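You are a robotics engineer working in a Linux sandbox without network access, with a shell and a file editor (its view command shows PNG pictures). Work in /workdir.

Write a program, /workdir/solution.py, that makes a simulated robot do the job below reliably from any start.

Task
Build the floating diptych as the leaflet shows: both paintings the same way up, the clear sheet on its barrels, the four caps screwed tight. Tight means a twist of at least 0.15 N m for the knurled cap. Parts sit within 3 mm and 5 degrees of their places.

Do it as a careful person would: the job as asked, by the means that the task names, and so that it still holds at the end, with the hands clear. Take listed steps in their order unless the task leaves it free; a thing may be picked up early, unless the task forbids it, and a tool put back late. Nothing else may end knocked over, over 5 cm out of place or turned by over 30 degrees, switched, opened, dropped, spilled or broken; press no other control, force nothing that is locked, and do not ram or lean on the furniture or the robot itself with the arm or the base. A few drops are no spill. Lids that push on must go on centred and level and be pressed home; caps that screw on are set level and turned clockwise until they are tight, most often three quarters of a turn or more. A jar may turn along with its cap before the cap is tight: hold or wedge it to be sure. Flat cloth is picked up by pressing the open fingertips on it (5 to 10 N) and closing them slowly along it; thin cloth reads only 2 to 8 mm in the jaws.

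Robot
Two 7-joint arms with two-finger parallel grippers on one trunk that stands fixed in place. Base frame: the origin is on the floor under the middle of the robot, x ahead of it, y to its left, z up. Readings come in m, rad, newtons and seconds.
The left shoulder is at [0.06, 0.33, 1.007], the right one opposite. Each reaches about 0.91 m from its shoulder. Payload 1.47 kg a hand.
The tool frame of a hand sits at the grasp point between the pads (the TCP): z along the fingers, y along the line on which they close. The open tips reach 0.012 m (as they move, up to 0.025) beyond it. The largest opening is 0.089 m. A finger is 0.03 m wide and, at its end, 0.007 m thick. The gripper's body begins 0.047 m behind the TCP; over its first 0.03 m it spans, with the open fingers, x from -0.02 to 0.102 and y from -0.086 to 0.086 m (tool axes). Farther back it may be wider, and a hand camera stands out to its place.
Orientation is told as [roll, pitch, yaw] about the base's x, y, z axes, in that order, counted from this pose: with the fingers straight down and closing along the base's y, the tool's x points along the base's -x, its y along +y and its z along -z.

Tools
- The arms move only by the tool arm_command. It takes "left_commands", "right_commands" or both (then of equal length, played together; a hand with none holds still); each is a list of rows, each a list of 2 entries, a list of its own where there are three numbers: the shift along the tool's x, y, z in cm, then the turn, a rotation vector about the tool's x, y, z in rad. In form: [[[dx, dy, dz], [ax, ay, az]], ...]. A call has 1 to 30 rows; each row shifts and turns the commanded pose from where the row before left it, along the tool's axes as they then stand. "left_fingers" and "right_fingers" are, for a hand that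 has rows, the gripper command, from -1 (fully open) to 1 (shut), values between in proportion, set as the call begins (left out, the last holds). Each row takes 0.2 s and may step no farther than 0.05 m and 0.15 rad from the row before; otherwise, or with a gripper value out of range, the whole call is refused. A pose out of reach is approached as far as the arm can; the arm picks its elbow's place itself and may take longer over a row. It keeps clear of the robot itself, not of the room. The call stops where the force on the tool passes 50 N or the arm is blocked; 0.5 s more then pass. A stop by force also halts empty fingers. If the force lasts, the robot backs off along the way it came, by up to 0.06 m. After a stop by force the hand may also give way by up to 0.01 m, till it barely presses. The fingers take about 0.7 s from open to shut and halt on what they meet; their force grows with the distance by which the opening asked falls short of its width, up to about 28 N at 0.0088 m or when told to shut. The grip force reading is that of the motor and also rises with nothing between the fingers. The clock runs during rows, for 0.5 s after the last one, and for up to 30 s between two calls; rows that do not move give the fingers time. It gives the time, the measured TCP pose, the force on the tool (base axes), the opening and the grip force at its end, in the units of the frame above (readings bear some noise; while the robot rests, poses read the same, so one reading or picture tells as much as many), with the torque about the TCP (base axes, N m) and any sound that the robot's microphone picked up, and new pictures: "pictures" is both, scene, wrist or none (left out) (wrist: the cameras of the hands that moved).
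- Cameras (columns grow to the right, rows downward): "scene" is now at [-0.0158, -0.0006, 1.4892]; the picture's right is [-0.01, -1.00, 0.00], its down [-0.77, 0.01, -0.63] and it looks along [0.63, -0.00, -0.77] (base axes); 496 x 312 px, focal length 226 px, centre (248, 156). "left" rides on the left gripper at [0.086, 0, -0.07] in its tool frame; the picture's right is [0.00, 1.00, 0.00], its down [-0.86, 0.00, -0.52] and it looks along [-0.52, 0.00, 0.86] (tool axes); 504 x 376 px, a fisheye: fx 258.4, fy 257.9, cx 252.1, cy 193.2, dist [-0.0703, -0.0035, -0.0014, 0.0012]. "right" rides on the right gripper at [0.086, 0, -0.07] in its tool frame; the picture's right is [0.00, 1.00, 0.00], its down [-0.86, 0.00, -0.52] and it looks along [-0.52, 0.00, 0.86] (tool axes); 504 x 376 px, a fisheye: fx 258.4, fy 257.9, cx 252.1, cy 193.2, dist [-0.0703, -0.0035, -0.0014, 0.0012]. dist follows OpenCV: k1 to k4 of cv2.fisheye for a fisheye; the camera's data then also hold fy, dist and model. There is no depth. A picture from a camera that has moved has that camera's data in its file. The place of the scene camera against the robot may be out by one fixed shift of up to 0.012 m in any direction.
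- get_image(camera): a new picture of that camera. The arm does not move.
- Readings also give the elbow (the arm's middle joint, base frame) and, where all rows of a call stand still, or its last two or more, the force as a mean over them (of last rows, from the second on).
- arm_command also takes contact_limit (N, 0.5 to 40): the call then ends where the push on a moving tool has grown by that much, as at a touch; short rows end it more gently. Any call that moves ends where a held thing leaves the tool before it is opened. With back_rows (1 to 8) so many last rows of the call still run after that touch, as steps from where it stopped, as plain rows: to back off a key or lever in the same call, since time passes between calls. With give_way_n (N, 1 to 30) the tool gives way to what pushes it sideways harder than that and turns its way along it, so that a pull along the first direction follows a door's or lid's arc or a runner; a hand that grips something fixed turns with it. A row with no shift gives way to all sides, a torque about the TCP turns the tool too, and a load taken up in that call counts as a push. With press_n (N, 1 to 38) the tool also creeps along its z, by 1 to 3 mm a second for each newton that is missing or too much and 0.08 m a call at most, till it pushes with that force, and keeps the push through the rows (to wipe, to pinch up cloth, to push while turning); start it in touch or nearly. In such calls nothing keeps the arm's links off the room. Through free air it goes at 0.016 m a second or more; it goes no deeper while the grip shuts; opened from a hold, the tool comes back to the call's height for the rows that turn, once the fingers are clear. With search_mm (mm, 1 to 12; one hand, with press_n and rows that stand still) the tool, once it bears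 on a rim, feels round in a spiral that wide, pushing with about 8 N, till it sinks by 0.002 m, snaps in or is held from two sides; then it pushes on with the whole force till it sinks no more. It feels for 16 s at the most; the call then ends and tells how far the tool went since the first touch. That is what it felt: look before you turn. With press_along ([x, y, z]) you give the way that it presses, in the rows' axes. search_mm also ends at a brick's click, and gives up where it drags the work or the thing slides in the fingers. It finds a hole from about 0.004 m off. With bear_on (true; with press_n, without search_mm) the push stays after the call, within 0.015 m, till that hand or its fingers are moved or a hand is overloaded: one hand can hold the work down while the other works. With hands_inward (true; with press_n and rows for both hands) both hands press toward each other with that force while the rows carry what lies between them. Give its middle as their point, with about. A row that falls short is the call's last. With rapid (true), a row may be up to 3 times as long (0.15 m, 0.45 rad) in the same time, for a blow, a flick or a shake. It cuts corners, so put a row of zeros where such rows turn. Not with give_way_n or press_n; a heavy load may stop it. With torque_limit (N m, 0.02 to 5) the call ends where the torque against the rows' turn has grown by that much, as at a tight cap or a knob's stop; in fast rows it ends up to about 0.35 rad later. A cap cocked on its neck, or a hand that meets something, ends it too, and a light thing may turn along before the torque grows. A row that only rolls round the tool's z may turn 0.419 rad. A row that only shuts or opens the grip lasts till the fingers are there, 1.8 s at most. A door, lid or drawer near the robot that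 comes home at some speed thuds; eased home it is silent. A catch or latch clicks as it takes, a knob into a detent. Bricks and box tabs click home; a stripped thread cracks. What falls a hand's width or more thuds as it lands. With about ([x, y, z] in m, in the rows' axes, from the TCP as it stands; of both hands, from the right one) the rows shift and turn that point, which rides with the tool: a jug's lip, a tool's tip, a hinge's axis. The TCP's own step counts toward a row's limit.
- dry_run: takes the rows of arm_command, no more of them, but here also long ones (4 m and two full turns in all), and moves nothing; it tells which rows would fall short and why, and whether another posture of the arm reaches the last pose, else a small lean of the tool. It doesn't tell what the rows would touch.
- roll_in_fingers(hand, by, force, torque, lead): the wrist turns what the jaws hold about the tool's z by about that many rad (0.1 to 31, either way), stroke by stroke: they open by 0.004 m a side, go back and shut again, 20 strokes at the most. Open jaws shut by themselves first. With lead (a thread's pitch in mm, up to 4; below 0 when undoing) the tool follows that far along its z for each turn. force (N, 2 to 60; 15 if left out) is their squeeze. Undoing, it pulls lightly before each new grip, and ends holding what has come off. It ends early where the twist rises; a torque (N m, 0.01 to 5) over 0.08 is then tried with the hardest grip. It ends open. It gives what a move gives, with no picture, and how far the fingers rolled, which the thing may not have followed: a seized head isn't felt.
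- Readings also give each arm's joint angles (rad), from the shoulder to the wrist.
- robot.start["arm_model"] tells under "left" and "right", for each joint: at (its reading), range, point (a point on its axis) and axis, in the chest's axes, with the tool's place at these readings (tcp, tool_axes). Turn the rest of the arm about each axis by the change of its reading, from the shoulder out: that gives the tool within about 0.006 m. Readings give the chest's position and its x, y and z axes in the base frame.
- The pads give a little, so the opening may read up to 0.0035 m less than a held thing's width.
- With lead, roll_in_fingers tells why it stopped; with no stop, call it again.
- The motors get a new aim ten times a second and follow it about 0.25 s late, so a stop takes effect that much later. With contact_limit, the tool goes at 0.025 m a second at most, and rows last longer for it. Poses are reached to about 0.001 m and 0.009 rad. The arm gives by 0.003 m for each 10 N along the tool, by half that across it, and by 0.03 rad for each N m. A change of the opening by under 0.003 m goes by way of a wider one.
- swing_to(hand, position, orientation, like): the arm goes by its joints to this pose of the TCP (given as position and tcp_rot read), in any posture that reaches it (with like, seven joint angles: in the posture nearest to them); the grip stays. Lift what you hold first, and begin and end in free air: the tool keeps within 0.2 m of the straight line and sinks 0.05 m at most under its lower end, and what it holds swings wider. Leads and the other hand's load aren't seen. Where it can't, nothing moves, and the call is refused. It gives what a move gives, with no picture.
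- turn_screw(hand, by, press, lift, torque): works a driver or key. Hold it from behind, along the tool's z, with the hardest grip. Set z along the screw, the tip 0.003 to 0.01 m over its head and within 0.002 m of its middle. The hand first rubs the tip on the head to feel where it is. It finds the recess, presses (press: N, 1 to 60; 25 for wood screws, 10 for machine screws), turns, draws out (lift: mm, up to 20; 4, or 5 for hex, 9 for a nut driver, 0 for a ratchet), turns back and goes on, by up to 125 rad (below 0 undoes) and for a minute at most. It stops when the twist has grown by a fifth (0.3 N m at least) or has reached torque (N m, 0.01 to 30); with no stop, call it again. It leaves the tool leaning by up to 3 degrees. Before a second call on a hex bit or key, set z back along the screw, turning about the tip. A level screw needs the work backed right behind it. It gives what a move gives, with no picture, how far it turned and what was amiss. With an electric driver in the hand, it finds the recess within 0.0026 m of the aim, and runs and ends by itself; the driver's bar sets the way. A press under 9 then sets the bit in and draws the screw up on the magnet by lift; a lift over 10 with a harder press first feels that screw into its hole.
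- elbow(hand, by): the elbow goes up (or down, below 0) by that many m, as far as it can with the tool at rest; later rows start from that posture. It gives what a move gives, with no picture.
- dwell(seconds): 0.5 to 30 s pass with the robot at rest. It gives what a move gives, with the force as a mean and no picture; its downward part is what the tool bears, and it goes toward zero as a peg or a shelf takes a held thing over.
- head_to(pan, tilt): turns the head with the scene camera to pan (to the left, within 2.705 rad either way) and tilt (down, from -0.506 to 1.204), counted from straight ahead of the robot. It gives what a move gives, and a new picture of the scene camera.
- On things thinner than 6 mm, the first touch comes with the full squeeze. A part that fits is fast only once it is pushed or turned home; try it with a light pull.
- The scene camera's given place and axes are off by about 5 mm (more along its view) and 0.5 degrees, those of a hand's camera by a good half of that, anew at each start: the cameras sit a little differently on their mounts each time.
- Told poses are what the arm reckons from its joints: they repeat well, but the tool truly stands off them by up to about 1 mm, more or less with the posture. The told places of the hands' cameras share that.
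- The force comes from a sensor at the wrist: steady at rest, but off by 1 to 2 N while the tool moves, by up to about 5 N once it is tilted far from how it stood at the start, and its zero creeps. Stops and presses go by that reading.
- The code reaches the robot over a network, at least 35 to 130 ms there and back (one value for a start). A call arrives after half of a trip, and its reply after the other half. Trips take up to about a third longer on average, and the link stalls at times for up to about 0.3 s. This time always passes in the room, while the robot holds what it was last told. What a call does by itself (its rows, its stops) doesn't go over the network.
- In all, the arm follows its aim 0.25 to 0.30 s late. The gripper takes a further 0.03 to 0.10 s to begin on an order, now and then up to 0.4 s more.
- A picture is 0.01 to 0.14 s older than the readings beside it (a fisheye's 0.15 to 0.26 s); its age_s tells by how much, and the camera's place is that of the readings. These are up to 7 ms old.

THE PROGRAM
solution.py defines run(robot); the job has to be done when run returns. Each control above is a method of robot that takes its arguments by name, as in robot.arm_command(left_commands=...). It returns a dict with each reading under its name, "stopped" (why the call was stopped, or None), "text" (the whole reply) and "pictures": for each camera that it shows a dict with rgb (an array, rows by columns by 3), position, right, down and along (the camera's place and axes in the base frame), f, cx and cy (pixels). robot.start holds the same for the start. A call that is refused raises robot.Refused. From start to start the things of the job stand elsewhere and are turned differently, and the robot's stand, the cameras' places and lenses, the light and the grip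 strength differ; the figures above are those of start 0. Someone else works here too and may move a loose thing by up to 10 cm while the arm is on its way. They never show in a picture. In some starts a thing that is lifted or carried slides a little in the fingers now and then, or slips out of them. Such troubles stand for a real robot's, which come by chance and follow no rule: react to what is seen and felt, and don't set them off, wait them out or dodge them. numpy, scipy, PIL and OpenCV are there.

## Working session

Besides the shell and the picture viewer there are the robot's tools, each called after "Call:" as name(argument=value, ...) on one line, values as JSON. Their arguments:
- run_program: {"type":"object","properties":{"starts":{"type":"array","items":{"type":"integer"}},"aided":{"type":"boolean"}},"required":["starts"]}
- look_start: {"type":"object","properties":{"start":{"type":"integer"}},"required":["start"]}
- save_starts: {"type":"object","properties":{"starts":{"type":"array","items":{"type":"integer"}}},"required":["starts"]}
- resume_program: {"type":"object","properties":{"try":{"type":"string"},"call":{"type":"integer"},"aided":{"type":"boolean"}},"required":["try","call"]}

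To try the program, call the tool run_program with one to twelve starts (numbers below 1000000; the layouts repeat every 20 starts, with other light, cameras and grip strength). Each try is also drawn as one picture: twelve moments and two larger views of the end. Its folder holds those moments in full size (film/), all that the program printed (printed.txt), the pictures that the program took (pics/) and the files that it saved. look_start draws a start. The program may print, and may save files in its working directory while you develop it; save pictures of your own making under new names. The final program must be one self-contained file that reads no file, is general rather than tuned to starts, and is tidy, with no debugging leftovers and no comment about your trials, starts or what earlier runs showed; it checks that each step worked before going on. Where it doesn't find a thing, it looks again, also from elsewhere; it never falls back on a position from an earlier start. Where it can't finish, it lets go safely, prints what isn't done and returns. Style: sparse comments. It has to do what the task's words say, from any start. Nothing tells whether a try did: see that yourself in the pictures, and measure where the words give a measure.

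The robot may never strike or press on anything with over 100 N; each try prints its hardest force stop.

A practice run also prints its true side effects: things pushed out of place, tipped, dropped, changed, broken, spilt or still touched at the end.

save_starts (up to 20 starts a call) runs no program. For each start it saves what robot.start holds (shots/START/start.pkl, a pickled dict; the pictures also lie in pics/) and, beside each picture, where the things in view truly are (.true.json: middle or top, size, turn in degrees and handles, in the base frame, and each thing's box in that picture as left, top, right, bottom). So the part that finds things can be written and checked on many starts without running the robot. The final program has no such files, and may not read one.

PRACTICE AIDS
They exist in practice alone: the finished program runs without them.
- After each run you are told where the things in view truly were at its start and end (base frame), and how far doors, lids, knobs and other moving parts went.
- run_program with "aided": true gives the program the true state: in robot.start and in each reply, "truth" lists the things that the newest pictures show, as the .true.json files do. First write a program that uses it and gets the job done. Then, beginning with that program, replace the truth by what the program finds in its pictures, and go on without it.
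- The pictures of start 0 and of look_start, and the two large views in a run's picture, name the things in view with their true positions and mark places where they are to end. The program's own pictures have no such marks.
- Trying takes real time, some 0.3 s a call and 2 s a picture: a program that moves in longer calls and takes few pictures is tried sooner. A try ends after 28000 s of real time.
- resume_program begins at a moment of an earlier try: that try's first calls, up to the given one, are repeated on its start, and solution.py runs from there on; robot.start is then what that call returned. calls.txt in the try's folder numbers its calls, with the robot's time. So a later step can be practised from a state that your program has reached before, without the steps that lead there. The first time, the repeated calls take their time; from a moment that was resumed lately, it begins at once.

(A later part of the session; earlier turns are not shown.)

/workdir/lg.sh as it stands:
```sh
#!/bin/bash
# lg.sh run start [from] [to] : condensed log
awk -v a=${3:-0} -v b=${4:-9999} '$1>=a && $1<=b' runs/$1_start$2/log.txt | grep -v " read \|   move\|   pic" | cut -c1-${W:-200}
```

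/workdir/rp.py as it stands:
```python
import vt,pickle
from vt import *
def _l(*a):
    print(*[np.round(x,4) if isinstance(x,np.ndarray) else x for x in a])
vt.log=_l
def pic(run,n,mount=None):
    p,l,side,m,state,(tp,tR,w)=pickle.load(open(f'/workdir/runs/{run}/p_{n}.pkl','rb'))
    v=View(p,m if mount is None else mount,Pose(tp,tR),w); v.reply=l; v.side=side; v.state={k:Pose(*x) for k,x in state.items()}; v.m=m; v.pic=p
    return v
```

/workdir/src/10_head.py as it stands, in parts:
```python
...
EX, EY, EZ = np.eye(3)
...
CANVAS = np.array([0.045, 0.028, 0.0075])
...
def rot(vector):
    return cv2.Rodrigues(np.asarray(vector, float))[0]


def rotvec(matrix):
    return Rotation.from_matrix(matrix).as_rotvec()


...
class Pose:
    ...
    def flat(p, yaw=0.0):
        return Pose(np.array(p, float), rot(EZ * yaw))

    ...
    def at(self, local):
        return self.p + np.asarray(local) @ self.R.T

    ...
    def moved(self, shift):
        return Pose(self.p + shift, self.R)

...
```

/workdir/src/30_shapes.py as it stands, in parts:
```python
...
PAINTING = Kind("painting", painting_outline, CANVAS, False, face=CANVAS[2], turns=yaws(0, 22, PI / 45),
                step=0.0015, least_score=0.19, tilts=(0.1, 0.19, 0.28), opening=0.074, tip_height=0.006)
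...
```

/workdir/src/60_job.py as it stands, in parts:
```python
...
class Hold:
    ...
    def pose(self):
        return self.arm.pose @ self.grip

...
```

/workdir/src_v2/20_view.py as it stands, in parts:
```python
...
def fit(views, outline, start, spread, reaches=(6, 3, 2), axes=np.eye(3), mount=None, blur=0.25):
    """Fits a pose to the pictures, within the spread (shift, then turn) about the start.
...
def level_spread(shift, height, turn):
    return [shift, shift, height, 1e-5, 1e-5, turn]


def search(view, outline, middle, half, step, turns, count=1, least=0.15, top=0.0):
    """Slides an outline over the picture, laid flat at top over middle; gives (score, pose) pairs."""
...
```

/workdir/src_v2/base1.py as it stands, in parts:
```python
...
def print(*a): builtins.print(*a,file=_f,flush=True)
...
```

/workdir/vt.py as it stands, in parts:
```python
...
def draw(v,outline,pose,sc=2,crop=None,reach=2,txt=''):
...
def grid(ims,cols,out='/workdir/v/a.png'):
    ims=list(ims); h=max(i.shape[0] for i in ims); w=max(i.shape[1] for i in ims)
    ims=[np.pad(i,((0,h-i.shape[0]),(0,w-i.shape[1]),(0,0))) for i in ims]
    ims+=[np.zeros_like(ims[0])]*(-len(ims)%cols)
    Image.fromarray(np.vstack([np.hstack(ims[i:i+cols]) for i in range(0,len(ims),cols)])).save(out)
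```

```bash
cd /workdir; W=260 ./lg.sh 011 42 50 130 | head -50; grep -n "   pic" runs/011_start42/log.txt | sed -n 17,40p | tr '\n' ' '
```

```text
60 board [0.5551 0.0205 0.7480] 0 0.86 leaflet [0.7747 0.0651 0.7390] 0.078 0.91 [-0.0136 0.0041 0.0000]
60 survey ((summer [0.4737 -0.2136 0.7555] 0.29) (evening [0.5798 0.2533 0.7555] 0) (barrel [0.4727 -0.0465 0.7590] 0.44) (barrel [0.5038 -0.3579 0.7590] 0.44) (barrel [0.4156 0.0002 0.7590] 0.43) (barrel [0.3956 -0.3261 0.7590] 0.42) (cap [0.5405 -0.4009 0.75
60 plan summer [0.4737 -0.2136 0.7555] right 0.11 True lean/twist ([-0.0000 0.0000 0.0000] 1.216)
63 examine summer ((1.03 0 1 123) (1 0 1 123)) 0.7 [0.4736 -0.2122 0.7555] 1.49
67 grip rest [-0.1125 0.1497 -0.0001] 0.96 82
69 MISHAP setting the summer painting stopped in row 18 (right hand): the held thing left the tool; the commanded pose is now the measured one
69 aside summer [0.5552 -0.1895 0.7555] False ([0.0012 -0.0055 0.0000] -0.0004638)
74 == setting the summer painting
74 plan summer [0.5553 -0.1893 0.7555] right 0.07 True lean/twist ([0.0000 -0.0000 0.0000] 1.586e-05)
92 survey ((summer [0.5687 0.0281 0.7735] 0.1) (evening [0.7509 -0.2740 0.7513] 0.27) (barrel [0.5040 -0.3585 0.7590] 0.43) (barrel [0.4734 -0.0460 0.7590] 0.42) (barrel [0.4168 0.0011 0.7590] 0.37) (barrel [0.3832 -0.3276 0.7500] 0.36) (cap [0.6682 -0.2731 0.
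92 plan summer [0.5687 0.0281 0.7735] right 0.36 True lean/twist ([-0.0000 -0.0000 0.0000] -2.256)
95 examine summer ((0.49 0 0.46 56) (0.44 0.02 0.44 54)) 0.35 [0.5664 0.0276 0.7735] -1.62
119 survey ((summer [0.5664 0.0256 0.7735] 0.04) (evening [0.7519 -0.2751 0.7540] 0.1) (barrel [0.3962 -0.3266 0.7590] 0.44) (barrel [0.4731 -0.0460 0.7590] 0.43) (barrel [0.5044 -0.3585 0.7590] 0.43) (barrel [0.4160 0.0007 0.7590] 0.41) (cap [0.5405 -0.4013 0
119 plan summer [0.5664 0.0256 0.7735] right 0.38 True lean/twist ([0.0000 -0.0000 0.0000] -2.228)
123 examine summer ((0.48 0 0.45 55) (0.43 0.08 0.43 53)) 0.34 [0.5662 0.0282 0.7735] -1.62
64:63    pic 17 right 71:67    pic 18 right 85:77    pic 19 right 87:80    pic 20 right 89:83    pic 21 right 91:86    pic 22 right 93:89    pic 23 right 95:92    pic 24 right 117:95    pic 25 right 120:98    pic 26 right 122:101    pic 27 right 124:104    pic 28 right 127:109    pic 29 right 129:112    pic 30 right 132:116    pic 31 left 134:119    pic 32 left 156:123    pic 33 right 159:126    pic 34 right 161:129    pic 35 right 163:132    pic 36 right 165:135    pic 37 right 167:138    pic 38 right 189:141    pic 39 right 194:147    pic 40 right 
```

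```bash
cd /workdir; cat > t29.py <<'E'
from rp import *
ims=[]
for n in (25,33,20):
    v=pic('011_start42',n)
    mid=np.array([0.575,0.04,0.7735])
    r=search(v,painting_outline,mid,0.06,0.0015,PAINTING.turns,5,0.1,CANVAS[2])
    print(n,[(round(s,2),p.p.round(4),round(p.yaw,2)) for s,p in r])
    best=None
    for rise in (0,0.006,0.012,0.024):
      for lean in ([0,0,0],[0.2,0,0],[-0.2,0,0],[0,0.2,0],[0,-0.2,0]):
        for s,p in search(v,painting_outline,mid+EZ*rise,0.04,0.002,[rot(lean)@t for t in PAINTING.turns],1,0.1,CANVAS[2]):
            f=fit([v],painting_outline,p,[0.004,0.004,0.006,0.15,0.15,0.05],(6,5,4,3,2,2))
            if best is None or f.share>best.share: best=f; print('  ',rise,lean,round(s,2),round(f.share,2),f.pose.p.round(4),rotvec(f.pose.R).round(2))
    v.image=255*(v.image/255)**0.8
    ims.append(draw(v,painting_outline,best.pose,2,130 if n!=20 else 100,txt=f'#{n}'))
grid(ims,3)
E
time python t29.py
```

```text
25 [(0.34, array([ 0.56, -0.  ,  0.77]), 0.0), (0.32, array([0.58, 0.04, 0.77]), -0.07), (0.24, array([0.52, 0.08, 0.77]), 1.54), (0.23, array([0.59, 0.1 , 0.77]), -0.07)]
   0 [0, 0, 0] 0.28 1.0 [0.58 0.05 0.77] [-0.09 -0.   -0.04]
33 [(0.35, array([ 0.56, -0.  ,  0.77]), 0.0), (0.34, array([0.58, 0.05, 0.77]), -0.07), (0.23, array([0.59, 0.1 , 0.77]), 0.0), (0.22, array([0.52, 0.07, 0.77]), 1.54)]
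   0 [0, 0, 0] 0.31 0.42 [0.57 0.03 0.77] [ 0.08 -0.08  1.53]
   0 [0.2, 0, 0] 0.37 0.59 [0.58 0.05 0.77] [ 0.15 -0.13 -0.09]
   0 [-0.2, 0, 0] 0.4 1.0 [0.58 0.05 0.77] [-0.09 -0.   -0.03]
20 [(0.34, array([ 0.6 , -0.01,  0.77]), 0.0), (0.34, array([0.57, 0.03, 0.77]), 1.47), (0.33, array([0.6 , 0.03, 0.77]), 0.0), (0.31, array([ 0.57, -0.01,  0.77]), 0.0), (0.27, array([0.59, 0.1 , 0.77]), -0.07)]
   0 [0, 0, 0] 0.34 0.55 [0.57 0.03 0.78] [-0.05  0.01  1.5 ]
   0 [-0.2, 0, 0] 0.43 0.66 [0.6  0.05 0.77] [-0.09  0.04 -0.01]
   0.012 [0.2, 0, 0] 0.43 0.73 [0.61 0.02 0.81] [ 0.01 -0.09 -0.1 ]
   0.024 [0, 0, 0] 0.42 0.74 [0.61 0.02 0.81] [ 0.   -0.08 -0.09]
   0.024 [0, -0.2, 0] 0.41 0.75 [0.6  0.03 0.8 ] [ 0.09 -0.25 -0.18]
real	0m4.788s
user	0m4.770s
sys	0m0.097s
```

View /workdir/v/a.png

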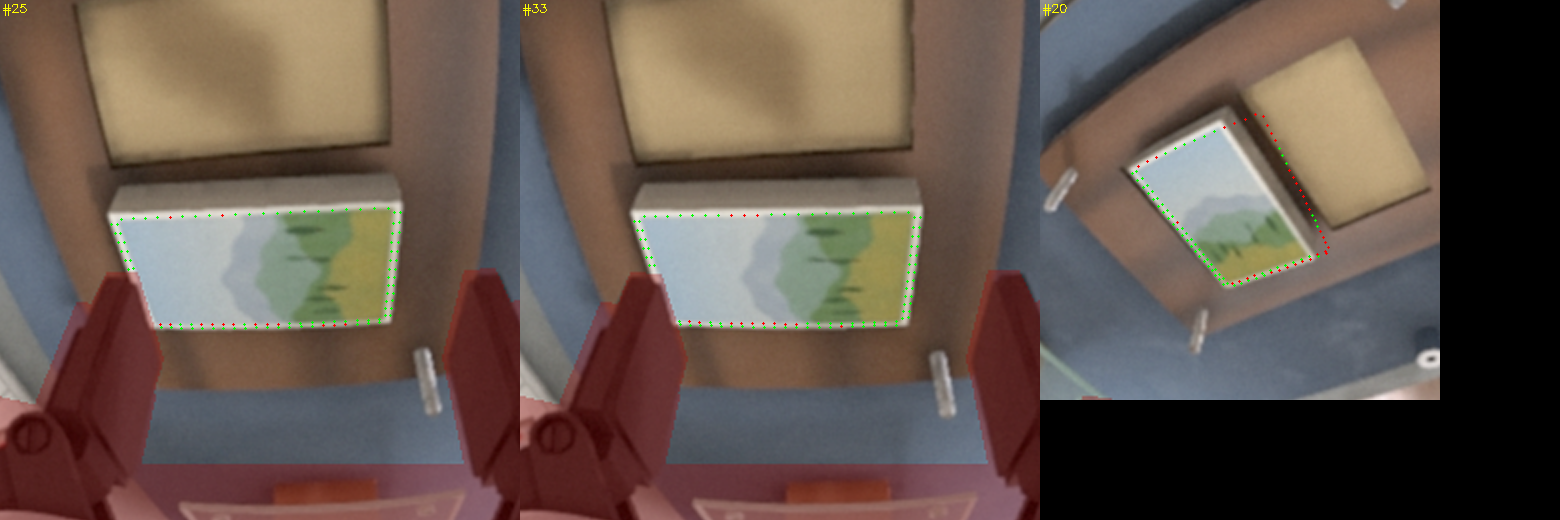

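```bash
cd /workdir; awk '/== laying the sheet/{f=1} /== setting a cap/{f=0} f' runs/011_start44/log.txt | grep -v "   move\|   pic" | cut -c1-230 | head -70; grep " roll " runs/011_start44/log.txt | head -3 | cut -c1-700
```

```text
172 == laying the sheet
176 sheet [0.5237 0.3208 0.7950] 0.003 0.98 123
181 see_sheet [0.6176 -1.2675 0.6611] [-0.3 2.0 1.5] 0.64 181 (([-0.1652 -0.0479 -0.0003] 1) ([1.7 0.1 -0.0] 0.58))
189 see_sheet [1.0513 -1.1386 0.5250] [-28.2 -4.9 8.7] 0.58 143 (([-0.6440 0.2070 0.0006] 0.82) ([1.0760 0.3853 0.0003] 0.74))
189 sheet over plaque [0.4735 0.0346 0.0758] -0.0111 0.54 111 off [0.6 -1.3 43.5] 0.0078
193 see_sheet [0.2088 -0.5298 0.1452] [-2.1 0.1 -0.5] 0.66 161 (([-0.4665 0.1699 -0.0003] 0.84) ([1.0026 0.4422 0.0000] 0.78))
193 sheet over plaque [-0.0675 0.0847 0.4216] -0.0101 0.62 128 off [0.6 -0.3 43.0] -0.0011
194 probe [0.0000 0.0000] [0.2 0.3 14.3 0.4 -0.5 14.2]
195 probe [-0.7500 0.2500] [-1.0 1.4 14.4 -0.6 0.4 14.8]
196 probe [-0.7500 -0.7500] [-0.6 -0.4 14.2 -0.2 -1.8 15.2]
197 probe [0.7500 0.7500] [0.7 1.4 14.2 0.9 -0.4 14.6]
198 probe [-1.2500 -0.2500] [-1.1 1.0 14.3 -0.8 -1.2 13.8]
199 probe [1.0000 -1.0000] [2.1 -0.9 14.5 2.2 -3.0 15.0]
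200 probe [1.0000 -1.0000] [0.3 -0.1 14.3 1.6 -2.5 14.9]
201 probe [0.2 1.5] [1.1 1.4 14.7 0.8 -1.2 15.0]
202 probe [0.2 1.5] [0.1 3.1 14.3 1.4 0.2 15.0]
203 probe [-1.8 -0.8] [-1.7 2.6 14.6 -0.4 -0.5 15.8]
204 probe [-1.8 -1.0] [-1.0 -0.0 14.6 -0.5 -3.4 15.3]
205 probe [-2.0 -0.5] [-1.5 0.3 14.7 -0.9 -3.1 15.7]
206 probe [2.0 0.0] [2.6 2.4 14.3 3.4 -1.5 16.0]
207 probe [-2.0 0.0] [-0.8 2.1 14.5 -0.0 -1.9 15.3]
208 probe [-2.3 0.0] [-2.4 2.0 14.0 -1.4 -2.3 14.9]
209 probe [2.0 -0.5] [-2.0 2.3 13.9 -1.1 -2.3 15.1]
210 probe [2.0 -0.5] [2.3 1.9 16.2 2.2 -2.7 16.1]
211 probe [-0.2 2.0] [1.3 2.6 15.7 2.4 -1.9 16.2]
212 probe [-0.2 2.0] [-0.0 4.6 14.5 0.4 -0.7 15.2]
213 probe [0.5 -2.3] [0.7 2.8 14.8 1.3 -2.3 15.3]
214 probe [0.5 -2.3] [0.6 1.6 14.5 0.6 -3.4 15.4]
215 probe [-1.2 2.3] [-1.0 3.0 15.0 -0.6 -2.0 15.2]
216 probe [-1.2 2.3] [-1.2 3.2 15.5 -0.1 -1.9 16.2]
217 probe [-1.2 2.3] [-0.9 3.9 15.0 -0.0 -1.6 15.1]
217 MISHAP laying the sheet the sheet won't go over the studs
224 == laying the sheet
228 sheet [0.5228 0.3219 0.7952] -0.004 0.99 124
233 see_sheet [0.5 -1.4 0.7] [-0.8 2.6 1.3] 0.61 171 (([-0.1339 -0.0361 -0.0003] 1) ([2.1 -0.1 -0.0] 0.6))
241 see_sheet [0.8050 -0.6536 0.1306] [-16.4 -1.8 11.3] 0.66 161 (([-0.5228 0.1769 0.0001] 0.86) ([1.0075 0.3529 0.0003] 0.8))
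241 sheet over plaque [-1.0783 -0.3104 0.0015] -0.0033 0.75 153 off [1.1 -0.8 42.9] 0.0073
245 see_sheet [-0.0490 -0.0220 0.2107] [-1.5 0.8 -0.3] 0.67 164 (([-0.3569 0.1113 -0.0003] 0.86) ([1.0734 0.3514 0.0001] 0.77))
245 sheet over plaque [-0.8130 0.1417 0.0032] -0.0061 0.74 152 off [1.0 -0.2 43.2] 0.0024
249 see_sheet [0.1638 -0.0255 -0.0421] [0.5 1.2 1.6] 0.59 145 (([-0.6025 0.2934 -0.0005] 0.85) ([1.0082 0.4654 0.0001] 0.8))
249 sheet over plaque [-1.0439 0.1185 -0.1132] -0.0069 0.72 149 off [1.1 -0.2 43.2] 0.004
253 see_sheet [-0.0564 -0.2111 -0.0702] [-2.2 -0.0 0.1] 0.63 154 (([-0.6102 0.2009 -0.0000] 0.87) ([1.0496 0.3839 0.0001] 0.82))
253 sheet over plaque [-0.2339 -0.0407 -0.2575] -0.0074 0.66 136 off [0.7 -0.4 43.1] -0.0001
254 probe [0.0000 0.0000] [-0.8 0.7 7.7 -0.0 0.5 8.9]
255 probe [0.2500 -0.5000] [1.4 -0.1 2.1 0.9 -1.0 2.0]
260 sheet seated? [1.9 -0.7 0.2] [0.2524 0.0303 -0.9020] 0.96 123
260 plaque [1.8 -0.4 -0.0] -0.0217 0.94 116
280 roll right [0.5957 0.1098 0.8226] 454.2 (fingers rolled: 14.992 strokes: 6)
281 roll right [0.5950 0.1083 0.8218] 489.1 (fingers rolled: 4.363 strokes: 4 stopped: the twist at the wrist rose to the torque asked for)
322 roll right [0.5944 -0.0706 0.8227] 590.8 (fingers rolled: 14.992 strokes: 6)
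```

```bash
cd /workdir; for d in runs/009_* runs/010_* runs/011_*; do echo "== $d"; awk '/== laying the sheet/{f=1} /== setting a cap/{f=0} f' $d/log.txt | grep "pic\|over plaque\|probe" | awk '/ pic /{a=b;b=$3;next} /over plaque/{print "pics",a,b,$0;next} {p=$0;n++; if(n<3)print} END{if(n)print n,"last",p}' | cut -c1-170; done
```

```text
== runs/009_start27
== runs/009_start36
== runs/009_start38
== runs/010_start42
pics 54 55 216 sheet over plaque [-0.4193 -0.6695 0.7243] -0.0001 0.61 126 off [2.6 -0.9 42.2] -0.011
pics 56 57 220 sheet over plaque [0.4851 0.1013 0.9180] 0.0026 0.75 156 off [-0.6 0.4 42.0] -0.0038
pics 58 59 224 sheet over plaque [0.2756 -0.1306 0.8863] 0.0018 0.7 144 off [-0.3 -0.1 41.8] 0.0034
== runs/010_start44
pics 48 49 176 sheet over plaque [-0.3841 0.0939 -0.0927] -0.0087 0.7 143 off [1.5 -1.5 42.8] 0.0052
pics 50 51 180 sheet over plaque [-0.2496 0.0817 -0.0139] -0.0119 0.7 144 off [-0.1 0.1 42.5] 0.0049
== runs/010_start46
== runs/010_start47
pics 59 60 201 sheet over plaque [-0.8348 -0.2061 0.6935] -0 0.83 171 off [0.6 0.2 43.4] -0.004
pics 61 62 205 sheet over plaque [-0.3019 -0.0007 0.5800] 0.0028 0.81 167 off [0.4 -0.1 42.0] -0.0028
== runs/010_start56
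pics 46 47 171 sheet over plaque [-1.1052 0.7239 0.1646] 0.0033 0.75 154 off [0.6 0.2 44.2] 0.0019
pics 48 49 175 sheet over plaque [-0.0295 -0.0242 -0.0609] 0.0017 0.69 143 off [-0.1 -0.2 43.0] -0.0008
== runs/010_start58
pics 44 45 149 sheet over plaque [-0.1792 0.5751 0.0149] -0.0075 0.67 138 off [0.4 -1.7 45.3] -0.0007
pics 46 47 153 sheet over plaque [0.2280 0.4463 0.0516] -0.0059 0.71 146 off [-0.1 -0.3 43.3] 0.0018
== runs/011_start42
== runs/011_start44
pics 49 50 189 sheet over plaque [0.4735 0.0346 0.0758] -0.0111 0.54 111 off [0.6 -1.3 43.5] 0.0078
pics 51 52 193 sheet over plaque [-0.0675 0.0847 0.4216] -0.0101 0.62 128 off [0.6 -0.3 43.0] -0.0011
194 probe [0.0000 0.0000] [0.2 0.3 14.3 0.4 -0.5 14.2]
195 probe [-0.7500 0.2500] [-1.0 1.4 14.4 -0.6 0.4 14.8]
pics 56 57 241 sheet over plaque [-1.0783 -0.3104 0.0015] -0.0033 0.75 153 off [1.1 -0.8 42.9] 0.0073
pics 58 59 245 sheet over plaque [-0.8130 0.1417 0.0032] -0.0061 0.74 152 off [1.0 -0.2 43.2] 0.0024
pics 60 61 249 sheet over plaque [-1.0439 0.1185 -0.1132] -0.0069 0.72 149 off [1.1 -0.2 43.2] 0.004
pics 62 63 253 sheet over plaque [-0.2339 -0.0407 -0.2575] -0.0074 0.66 136 off [0.7 -0.4 43.1] -0.0001
26 last 255 probe [0.2500 -0.5000] [1.4 -0.1 2.1 0.9 -1.0 2.0]
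== runs/011_start46
pics 44 45 161 sheet over plaque [-0.2622 0.3358 0.3562] 0.0028 0.65 136 off [-0.0 0.0 43.5] -0.0126
pics 46 47 165 sheet over plaque [0.0085 -0.3021 0.2195] 0.0033 0.67 140 off [0.9 1.6 44.7] 0.0032
pics 48 49 169 sheet over plaque [0.2098 -0.0306 0.1712] 0.0008 0.76 159 off [-0.5 0.2 43.1] 0.0028
170 probe [0.0000 0.0000] [0.0 -0.2 2.8 0.2 -0.3 2.4]
1 last 170 probe [0.0000 0.0000] [0.0 -0.2 2.8 0.2 -0.3 2.4]
== runs/011_start52
== runs/011_start58
pics 49 50 190 sheet over plaque [0.3378 -0.3583 0.4977] -0.0031 0.81 166 off [-0.4 0.2 43.3] -0.0049
pics 51 52 194 sheet over plaque [0.0622 -0.0476 0.8330] -0.0041 0.74 152 off [-0.0 0.4 42.1] -0.0015
195 probe [0.0000 0.0000] [-0.3 -0.1 1.7 -0.2 -0.8 2.2]
1 last 195 probe [0.0000 0.0000] [-0.3 -0.1 1.7 -0.2 -0.8 2.2]
== runs/011_start59
== runs/011_start60
== runs/011_start63
```

```bash
cd /workdir; cat > t30.py <<'E'
from rp import *
cases=[('011_start44',51),('011_start44',62),('011_start46',48),('011_start58',51),('010_start47',61),('010_start56',48),('010_start58',46),('010_start42',58),('010_start44',50)]
ims=[]
for run,n in cases:
    vs=[pic(run,n),pic(run,n+1)]
    P=vs[0].state['plaque']
    S0=fit(vs,sheet_outline,P.moved(EZ*0.043),[0.004,0.004,0.0015,0.02,0.02,0.03],(10,6,3,2)).pose
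    o=[]
    for v in vs:
        s=fit([v],sheet_outline,S0,[0.003,0.003,0.0003,0.002,0.01,0.02],(5,3,2,2))
        p=fit([v],plaque_outline,P,level_spread(0.003,0.0003,0.02),(5,3,2,2),blur=1e-3)
        e=EY*0.09*(1 if v.side=='left' else -1)
        d=(s.pose.at(e)-p.pose.at(e))[:2]*1000; o.append(d)
        print(run,n,v.side,'d',d,'dyaw %.1f'%((s.pose.yaw-p.pose.yaw)*1000),'sheet',(s.pose.at(e)-S0.at(e))*1000,'%.2f %d'%(s.share,s.count),'plaque',(p.pose.at(e)-P.at(e))*1000,'%.2f %d'%(p.share,p.count))
        if (run,n) in cases[:1]:
            v.image=255*(v.image/255)**0.7
            ims+=[draw(v,sheet_outline,s.pose,2)]
    print('     shift',(o[0]+o[1])/2,'yaw %.1f'%((o[1][0]-o[0][0])/0.18), 'dy',(o[0][1]-o[1][1]).round(1))
grid(ims,2)
E
python t30.py
```

```text
011_start44 51 left d [-0.08 -0.8 ] dyaw 2.2 sheet [-0.09  0.1  -0.06] 0.84 105 plaque [0.53 0.58 0.69] 0.74 75
011_start44 51 right d [0.3 0.6] dyaw -2.1 sheet [ 0.21  0.63 -0.09] 0.79 95 plaque [ 0.44 -0.21  0.44] 0.63 66
     shift [ 0.11 -0.1 ] yaw 2.1 dy -1.4
011_start44 62 left d [ 0.55 -0.3 ] dyaw -0.6 sheet [-0.06  0.19  0.02] 0.87 109 plaque [-0.11  0.02 -0.39] 0.83 85
011_start44 62 right d [-2.41  0.73] dyaw -11.6 sheet [ 0.29  0.57 -0.06] 0.82 98 plaque [ 3.1  -0.59  0.55] 0.78 94
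     shift [-0.93  0.22] yaw -16.4 dy -1.0
011_start46 48 left d [-0.61  0.29] dyaw 0.9 sheet [-0.21 -0.54 -0.33] 0.94 110 plaque [ 0.07 -0.65 -0.28] 0.73 75
011_start46 48 right d [-0.51  0.47] dyaw 1.4 sheet [-0.32  0.35 -0.  ] 0.84 105 plaque [-0.08  0.11  0.21] 0.89 93
     shift [-0.56  0.38] yaw 0.6 dy -0.2
011_start58 51 left d [-0.    1.11] dyaw 2.4 sheet [ 0.02 -0.74 -0.26] 0.94 117 plaque [ 0.3  -1.42  0.13] 0.84 87
011_start58 51 right d [-0.11  0.47] dyaw -0.0 sheet [-0.2   0.17 -0.17] 0.78 98 plaque [-0.27  0.13  0.61] 0.89 93
     shift [-0.06  0.79] yaw -0.6 dy 0.6
010_start47 61 left d [ 0.65 -0.44] dyaw 0.1 sheet [-0.18 -0.78 -0.51] 0.94 114 plaque [-0.7  -0.41  0.15] 0.78 80
010_start47 61 right d [-0.03  0.24] dyaw -5.6 sheet [-0.13  0.55 -0.28] 0.90 110 plaque [0.03 0.25 0.4 ] 0.88 92
     shift [ 0.31 -0.1 ] yaw -3.8 dy -0.7
010_start56 48 left d [0.49 0.21] dyaw 1.5 sheet [-0.05 -0.18 -0.12] 0.80 99 plaque [-0.45 -0.6  -0.85] 0.78 80
010_start56 48 right d [-0.37  0.02] dyaw 0.1 sheet [-0.07  0.06 -0.06] 0.92 110 plaque [-0.06 -0.16  0.25] 0.82 85
     shift [0.06 0.12] yaw -4.7 dy 0.2
010_start58 46 left d [-1.72 -2.06] dyaw 18.3 sheet [-0.32 -0.47 -0.34] 0.94 116 plaque [1.23 1.75 0.08] 0.60 62
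010_start58 46 right d [-0.24  0.5 ] dyaw -0.2 sheet [-0.32  0.56 -0.25] 0.85 104 plaque [0.36 0.21 0.3 ] 0.89 92
     shift [-0.98 -0.78] yaw 8.2 dy -2.6
010_start42 58 left d [-0.6  -0.23] dyaw 7.0 sheet [-0.13 -0.14  0.54] 0.81 100 plaque [ 0.23 -0.18  0.98] 0.89 91
010_start42 58 right d [0.07 0.07] dyaw 5.3 sheet [-0.1   0.4  -0.51] 0.80 94 plaque [0.09 0.1  0.29] 0.64 67
     shift [-0.27 -0.08] yaw 3.7 dy -0.3
010_start44 50 left d [ 1.26 -0.34] dyaw -0.8 sheet [-0.01  0.15 -0.03] 0.88 109 plaque [-1.72  0.67 -0.08] 0.88 90
010_start44 50 right d [-0.19  0.92] dyaw -7.3 sheet [0.19 0.27 0.08] 0.80 97 plaque [ 0.23 -0.46  0.32] 0.90 93
     shift [0.53 0.29] yaw -8.0 dy -1.3
```

View /workdir/v/a.png

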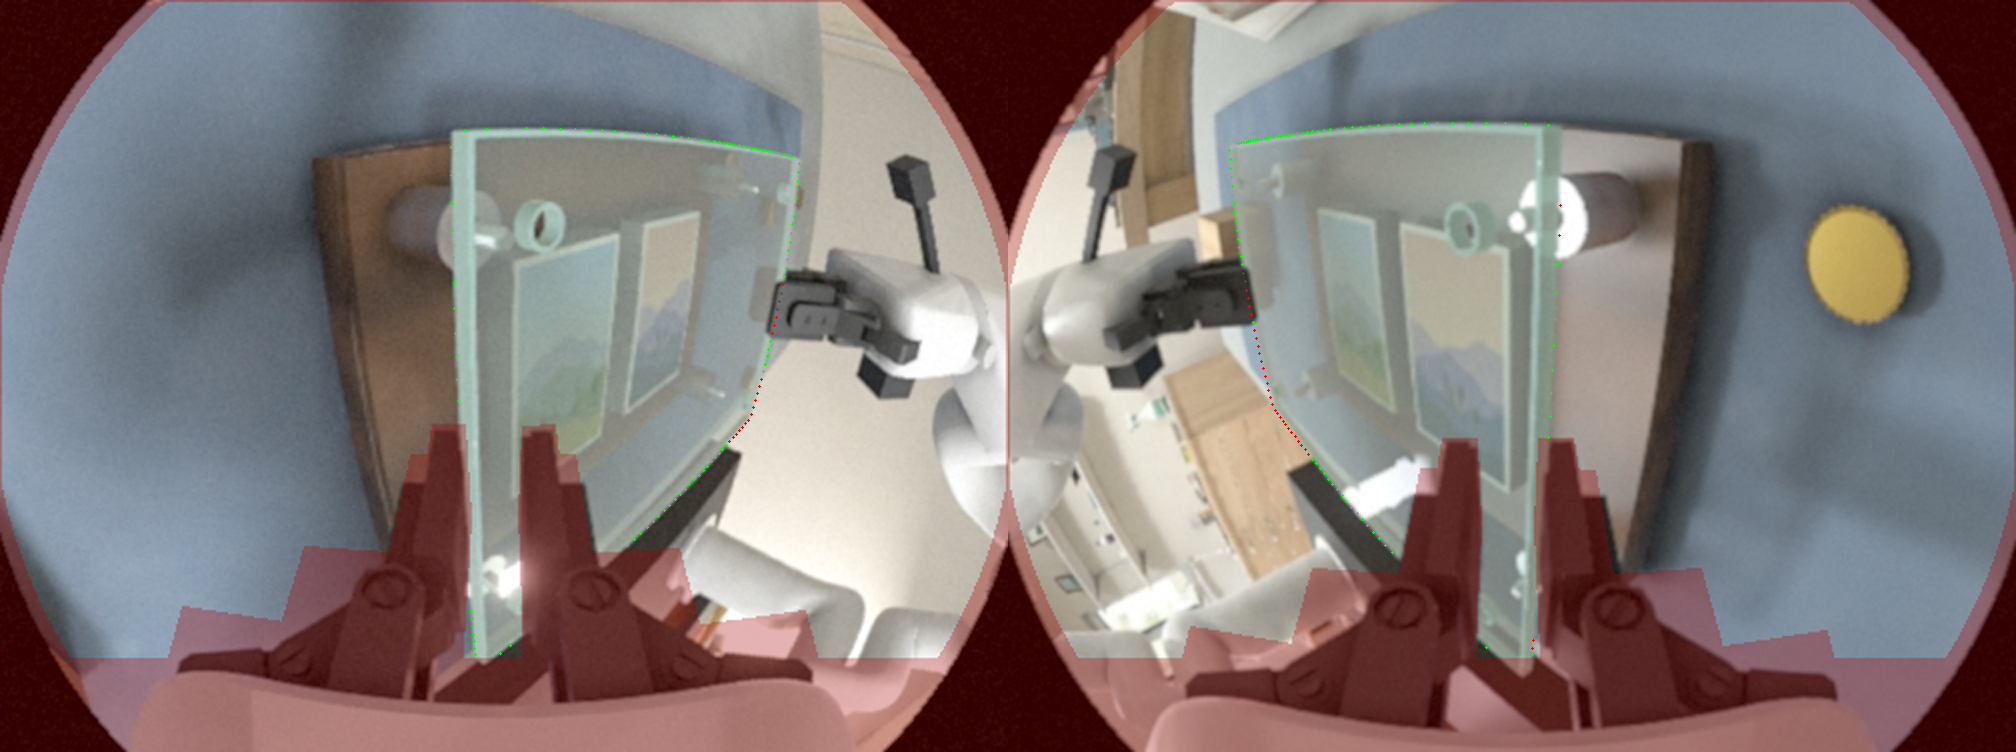

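```bash
cd /workdir; cat > t31.py <<'E'
from rp import *
cases=[('011_start44',51),('011_start44',62),('011_start46',48),('011_start58',51),('010_start47',61),('010_start56',48),('010_start58',46),('010_start42',58)]
ims=[]
for run,n in cases:
    vs=[pic(run,n),pic(run,n+1)]
    P=vs[0].state['plaque']
    for v in vs:
        e=np.array([0.06,0.09*(1 if v.side=='left' else -1),0.03])
        ims+=[draw(v,None,Pose.flat(P.at(e)),4,48,txt=run+' %d'%n)]
grid(ims,4)
E
python t31.py
```

```text
(no output)
```

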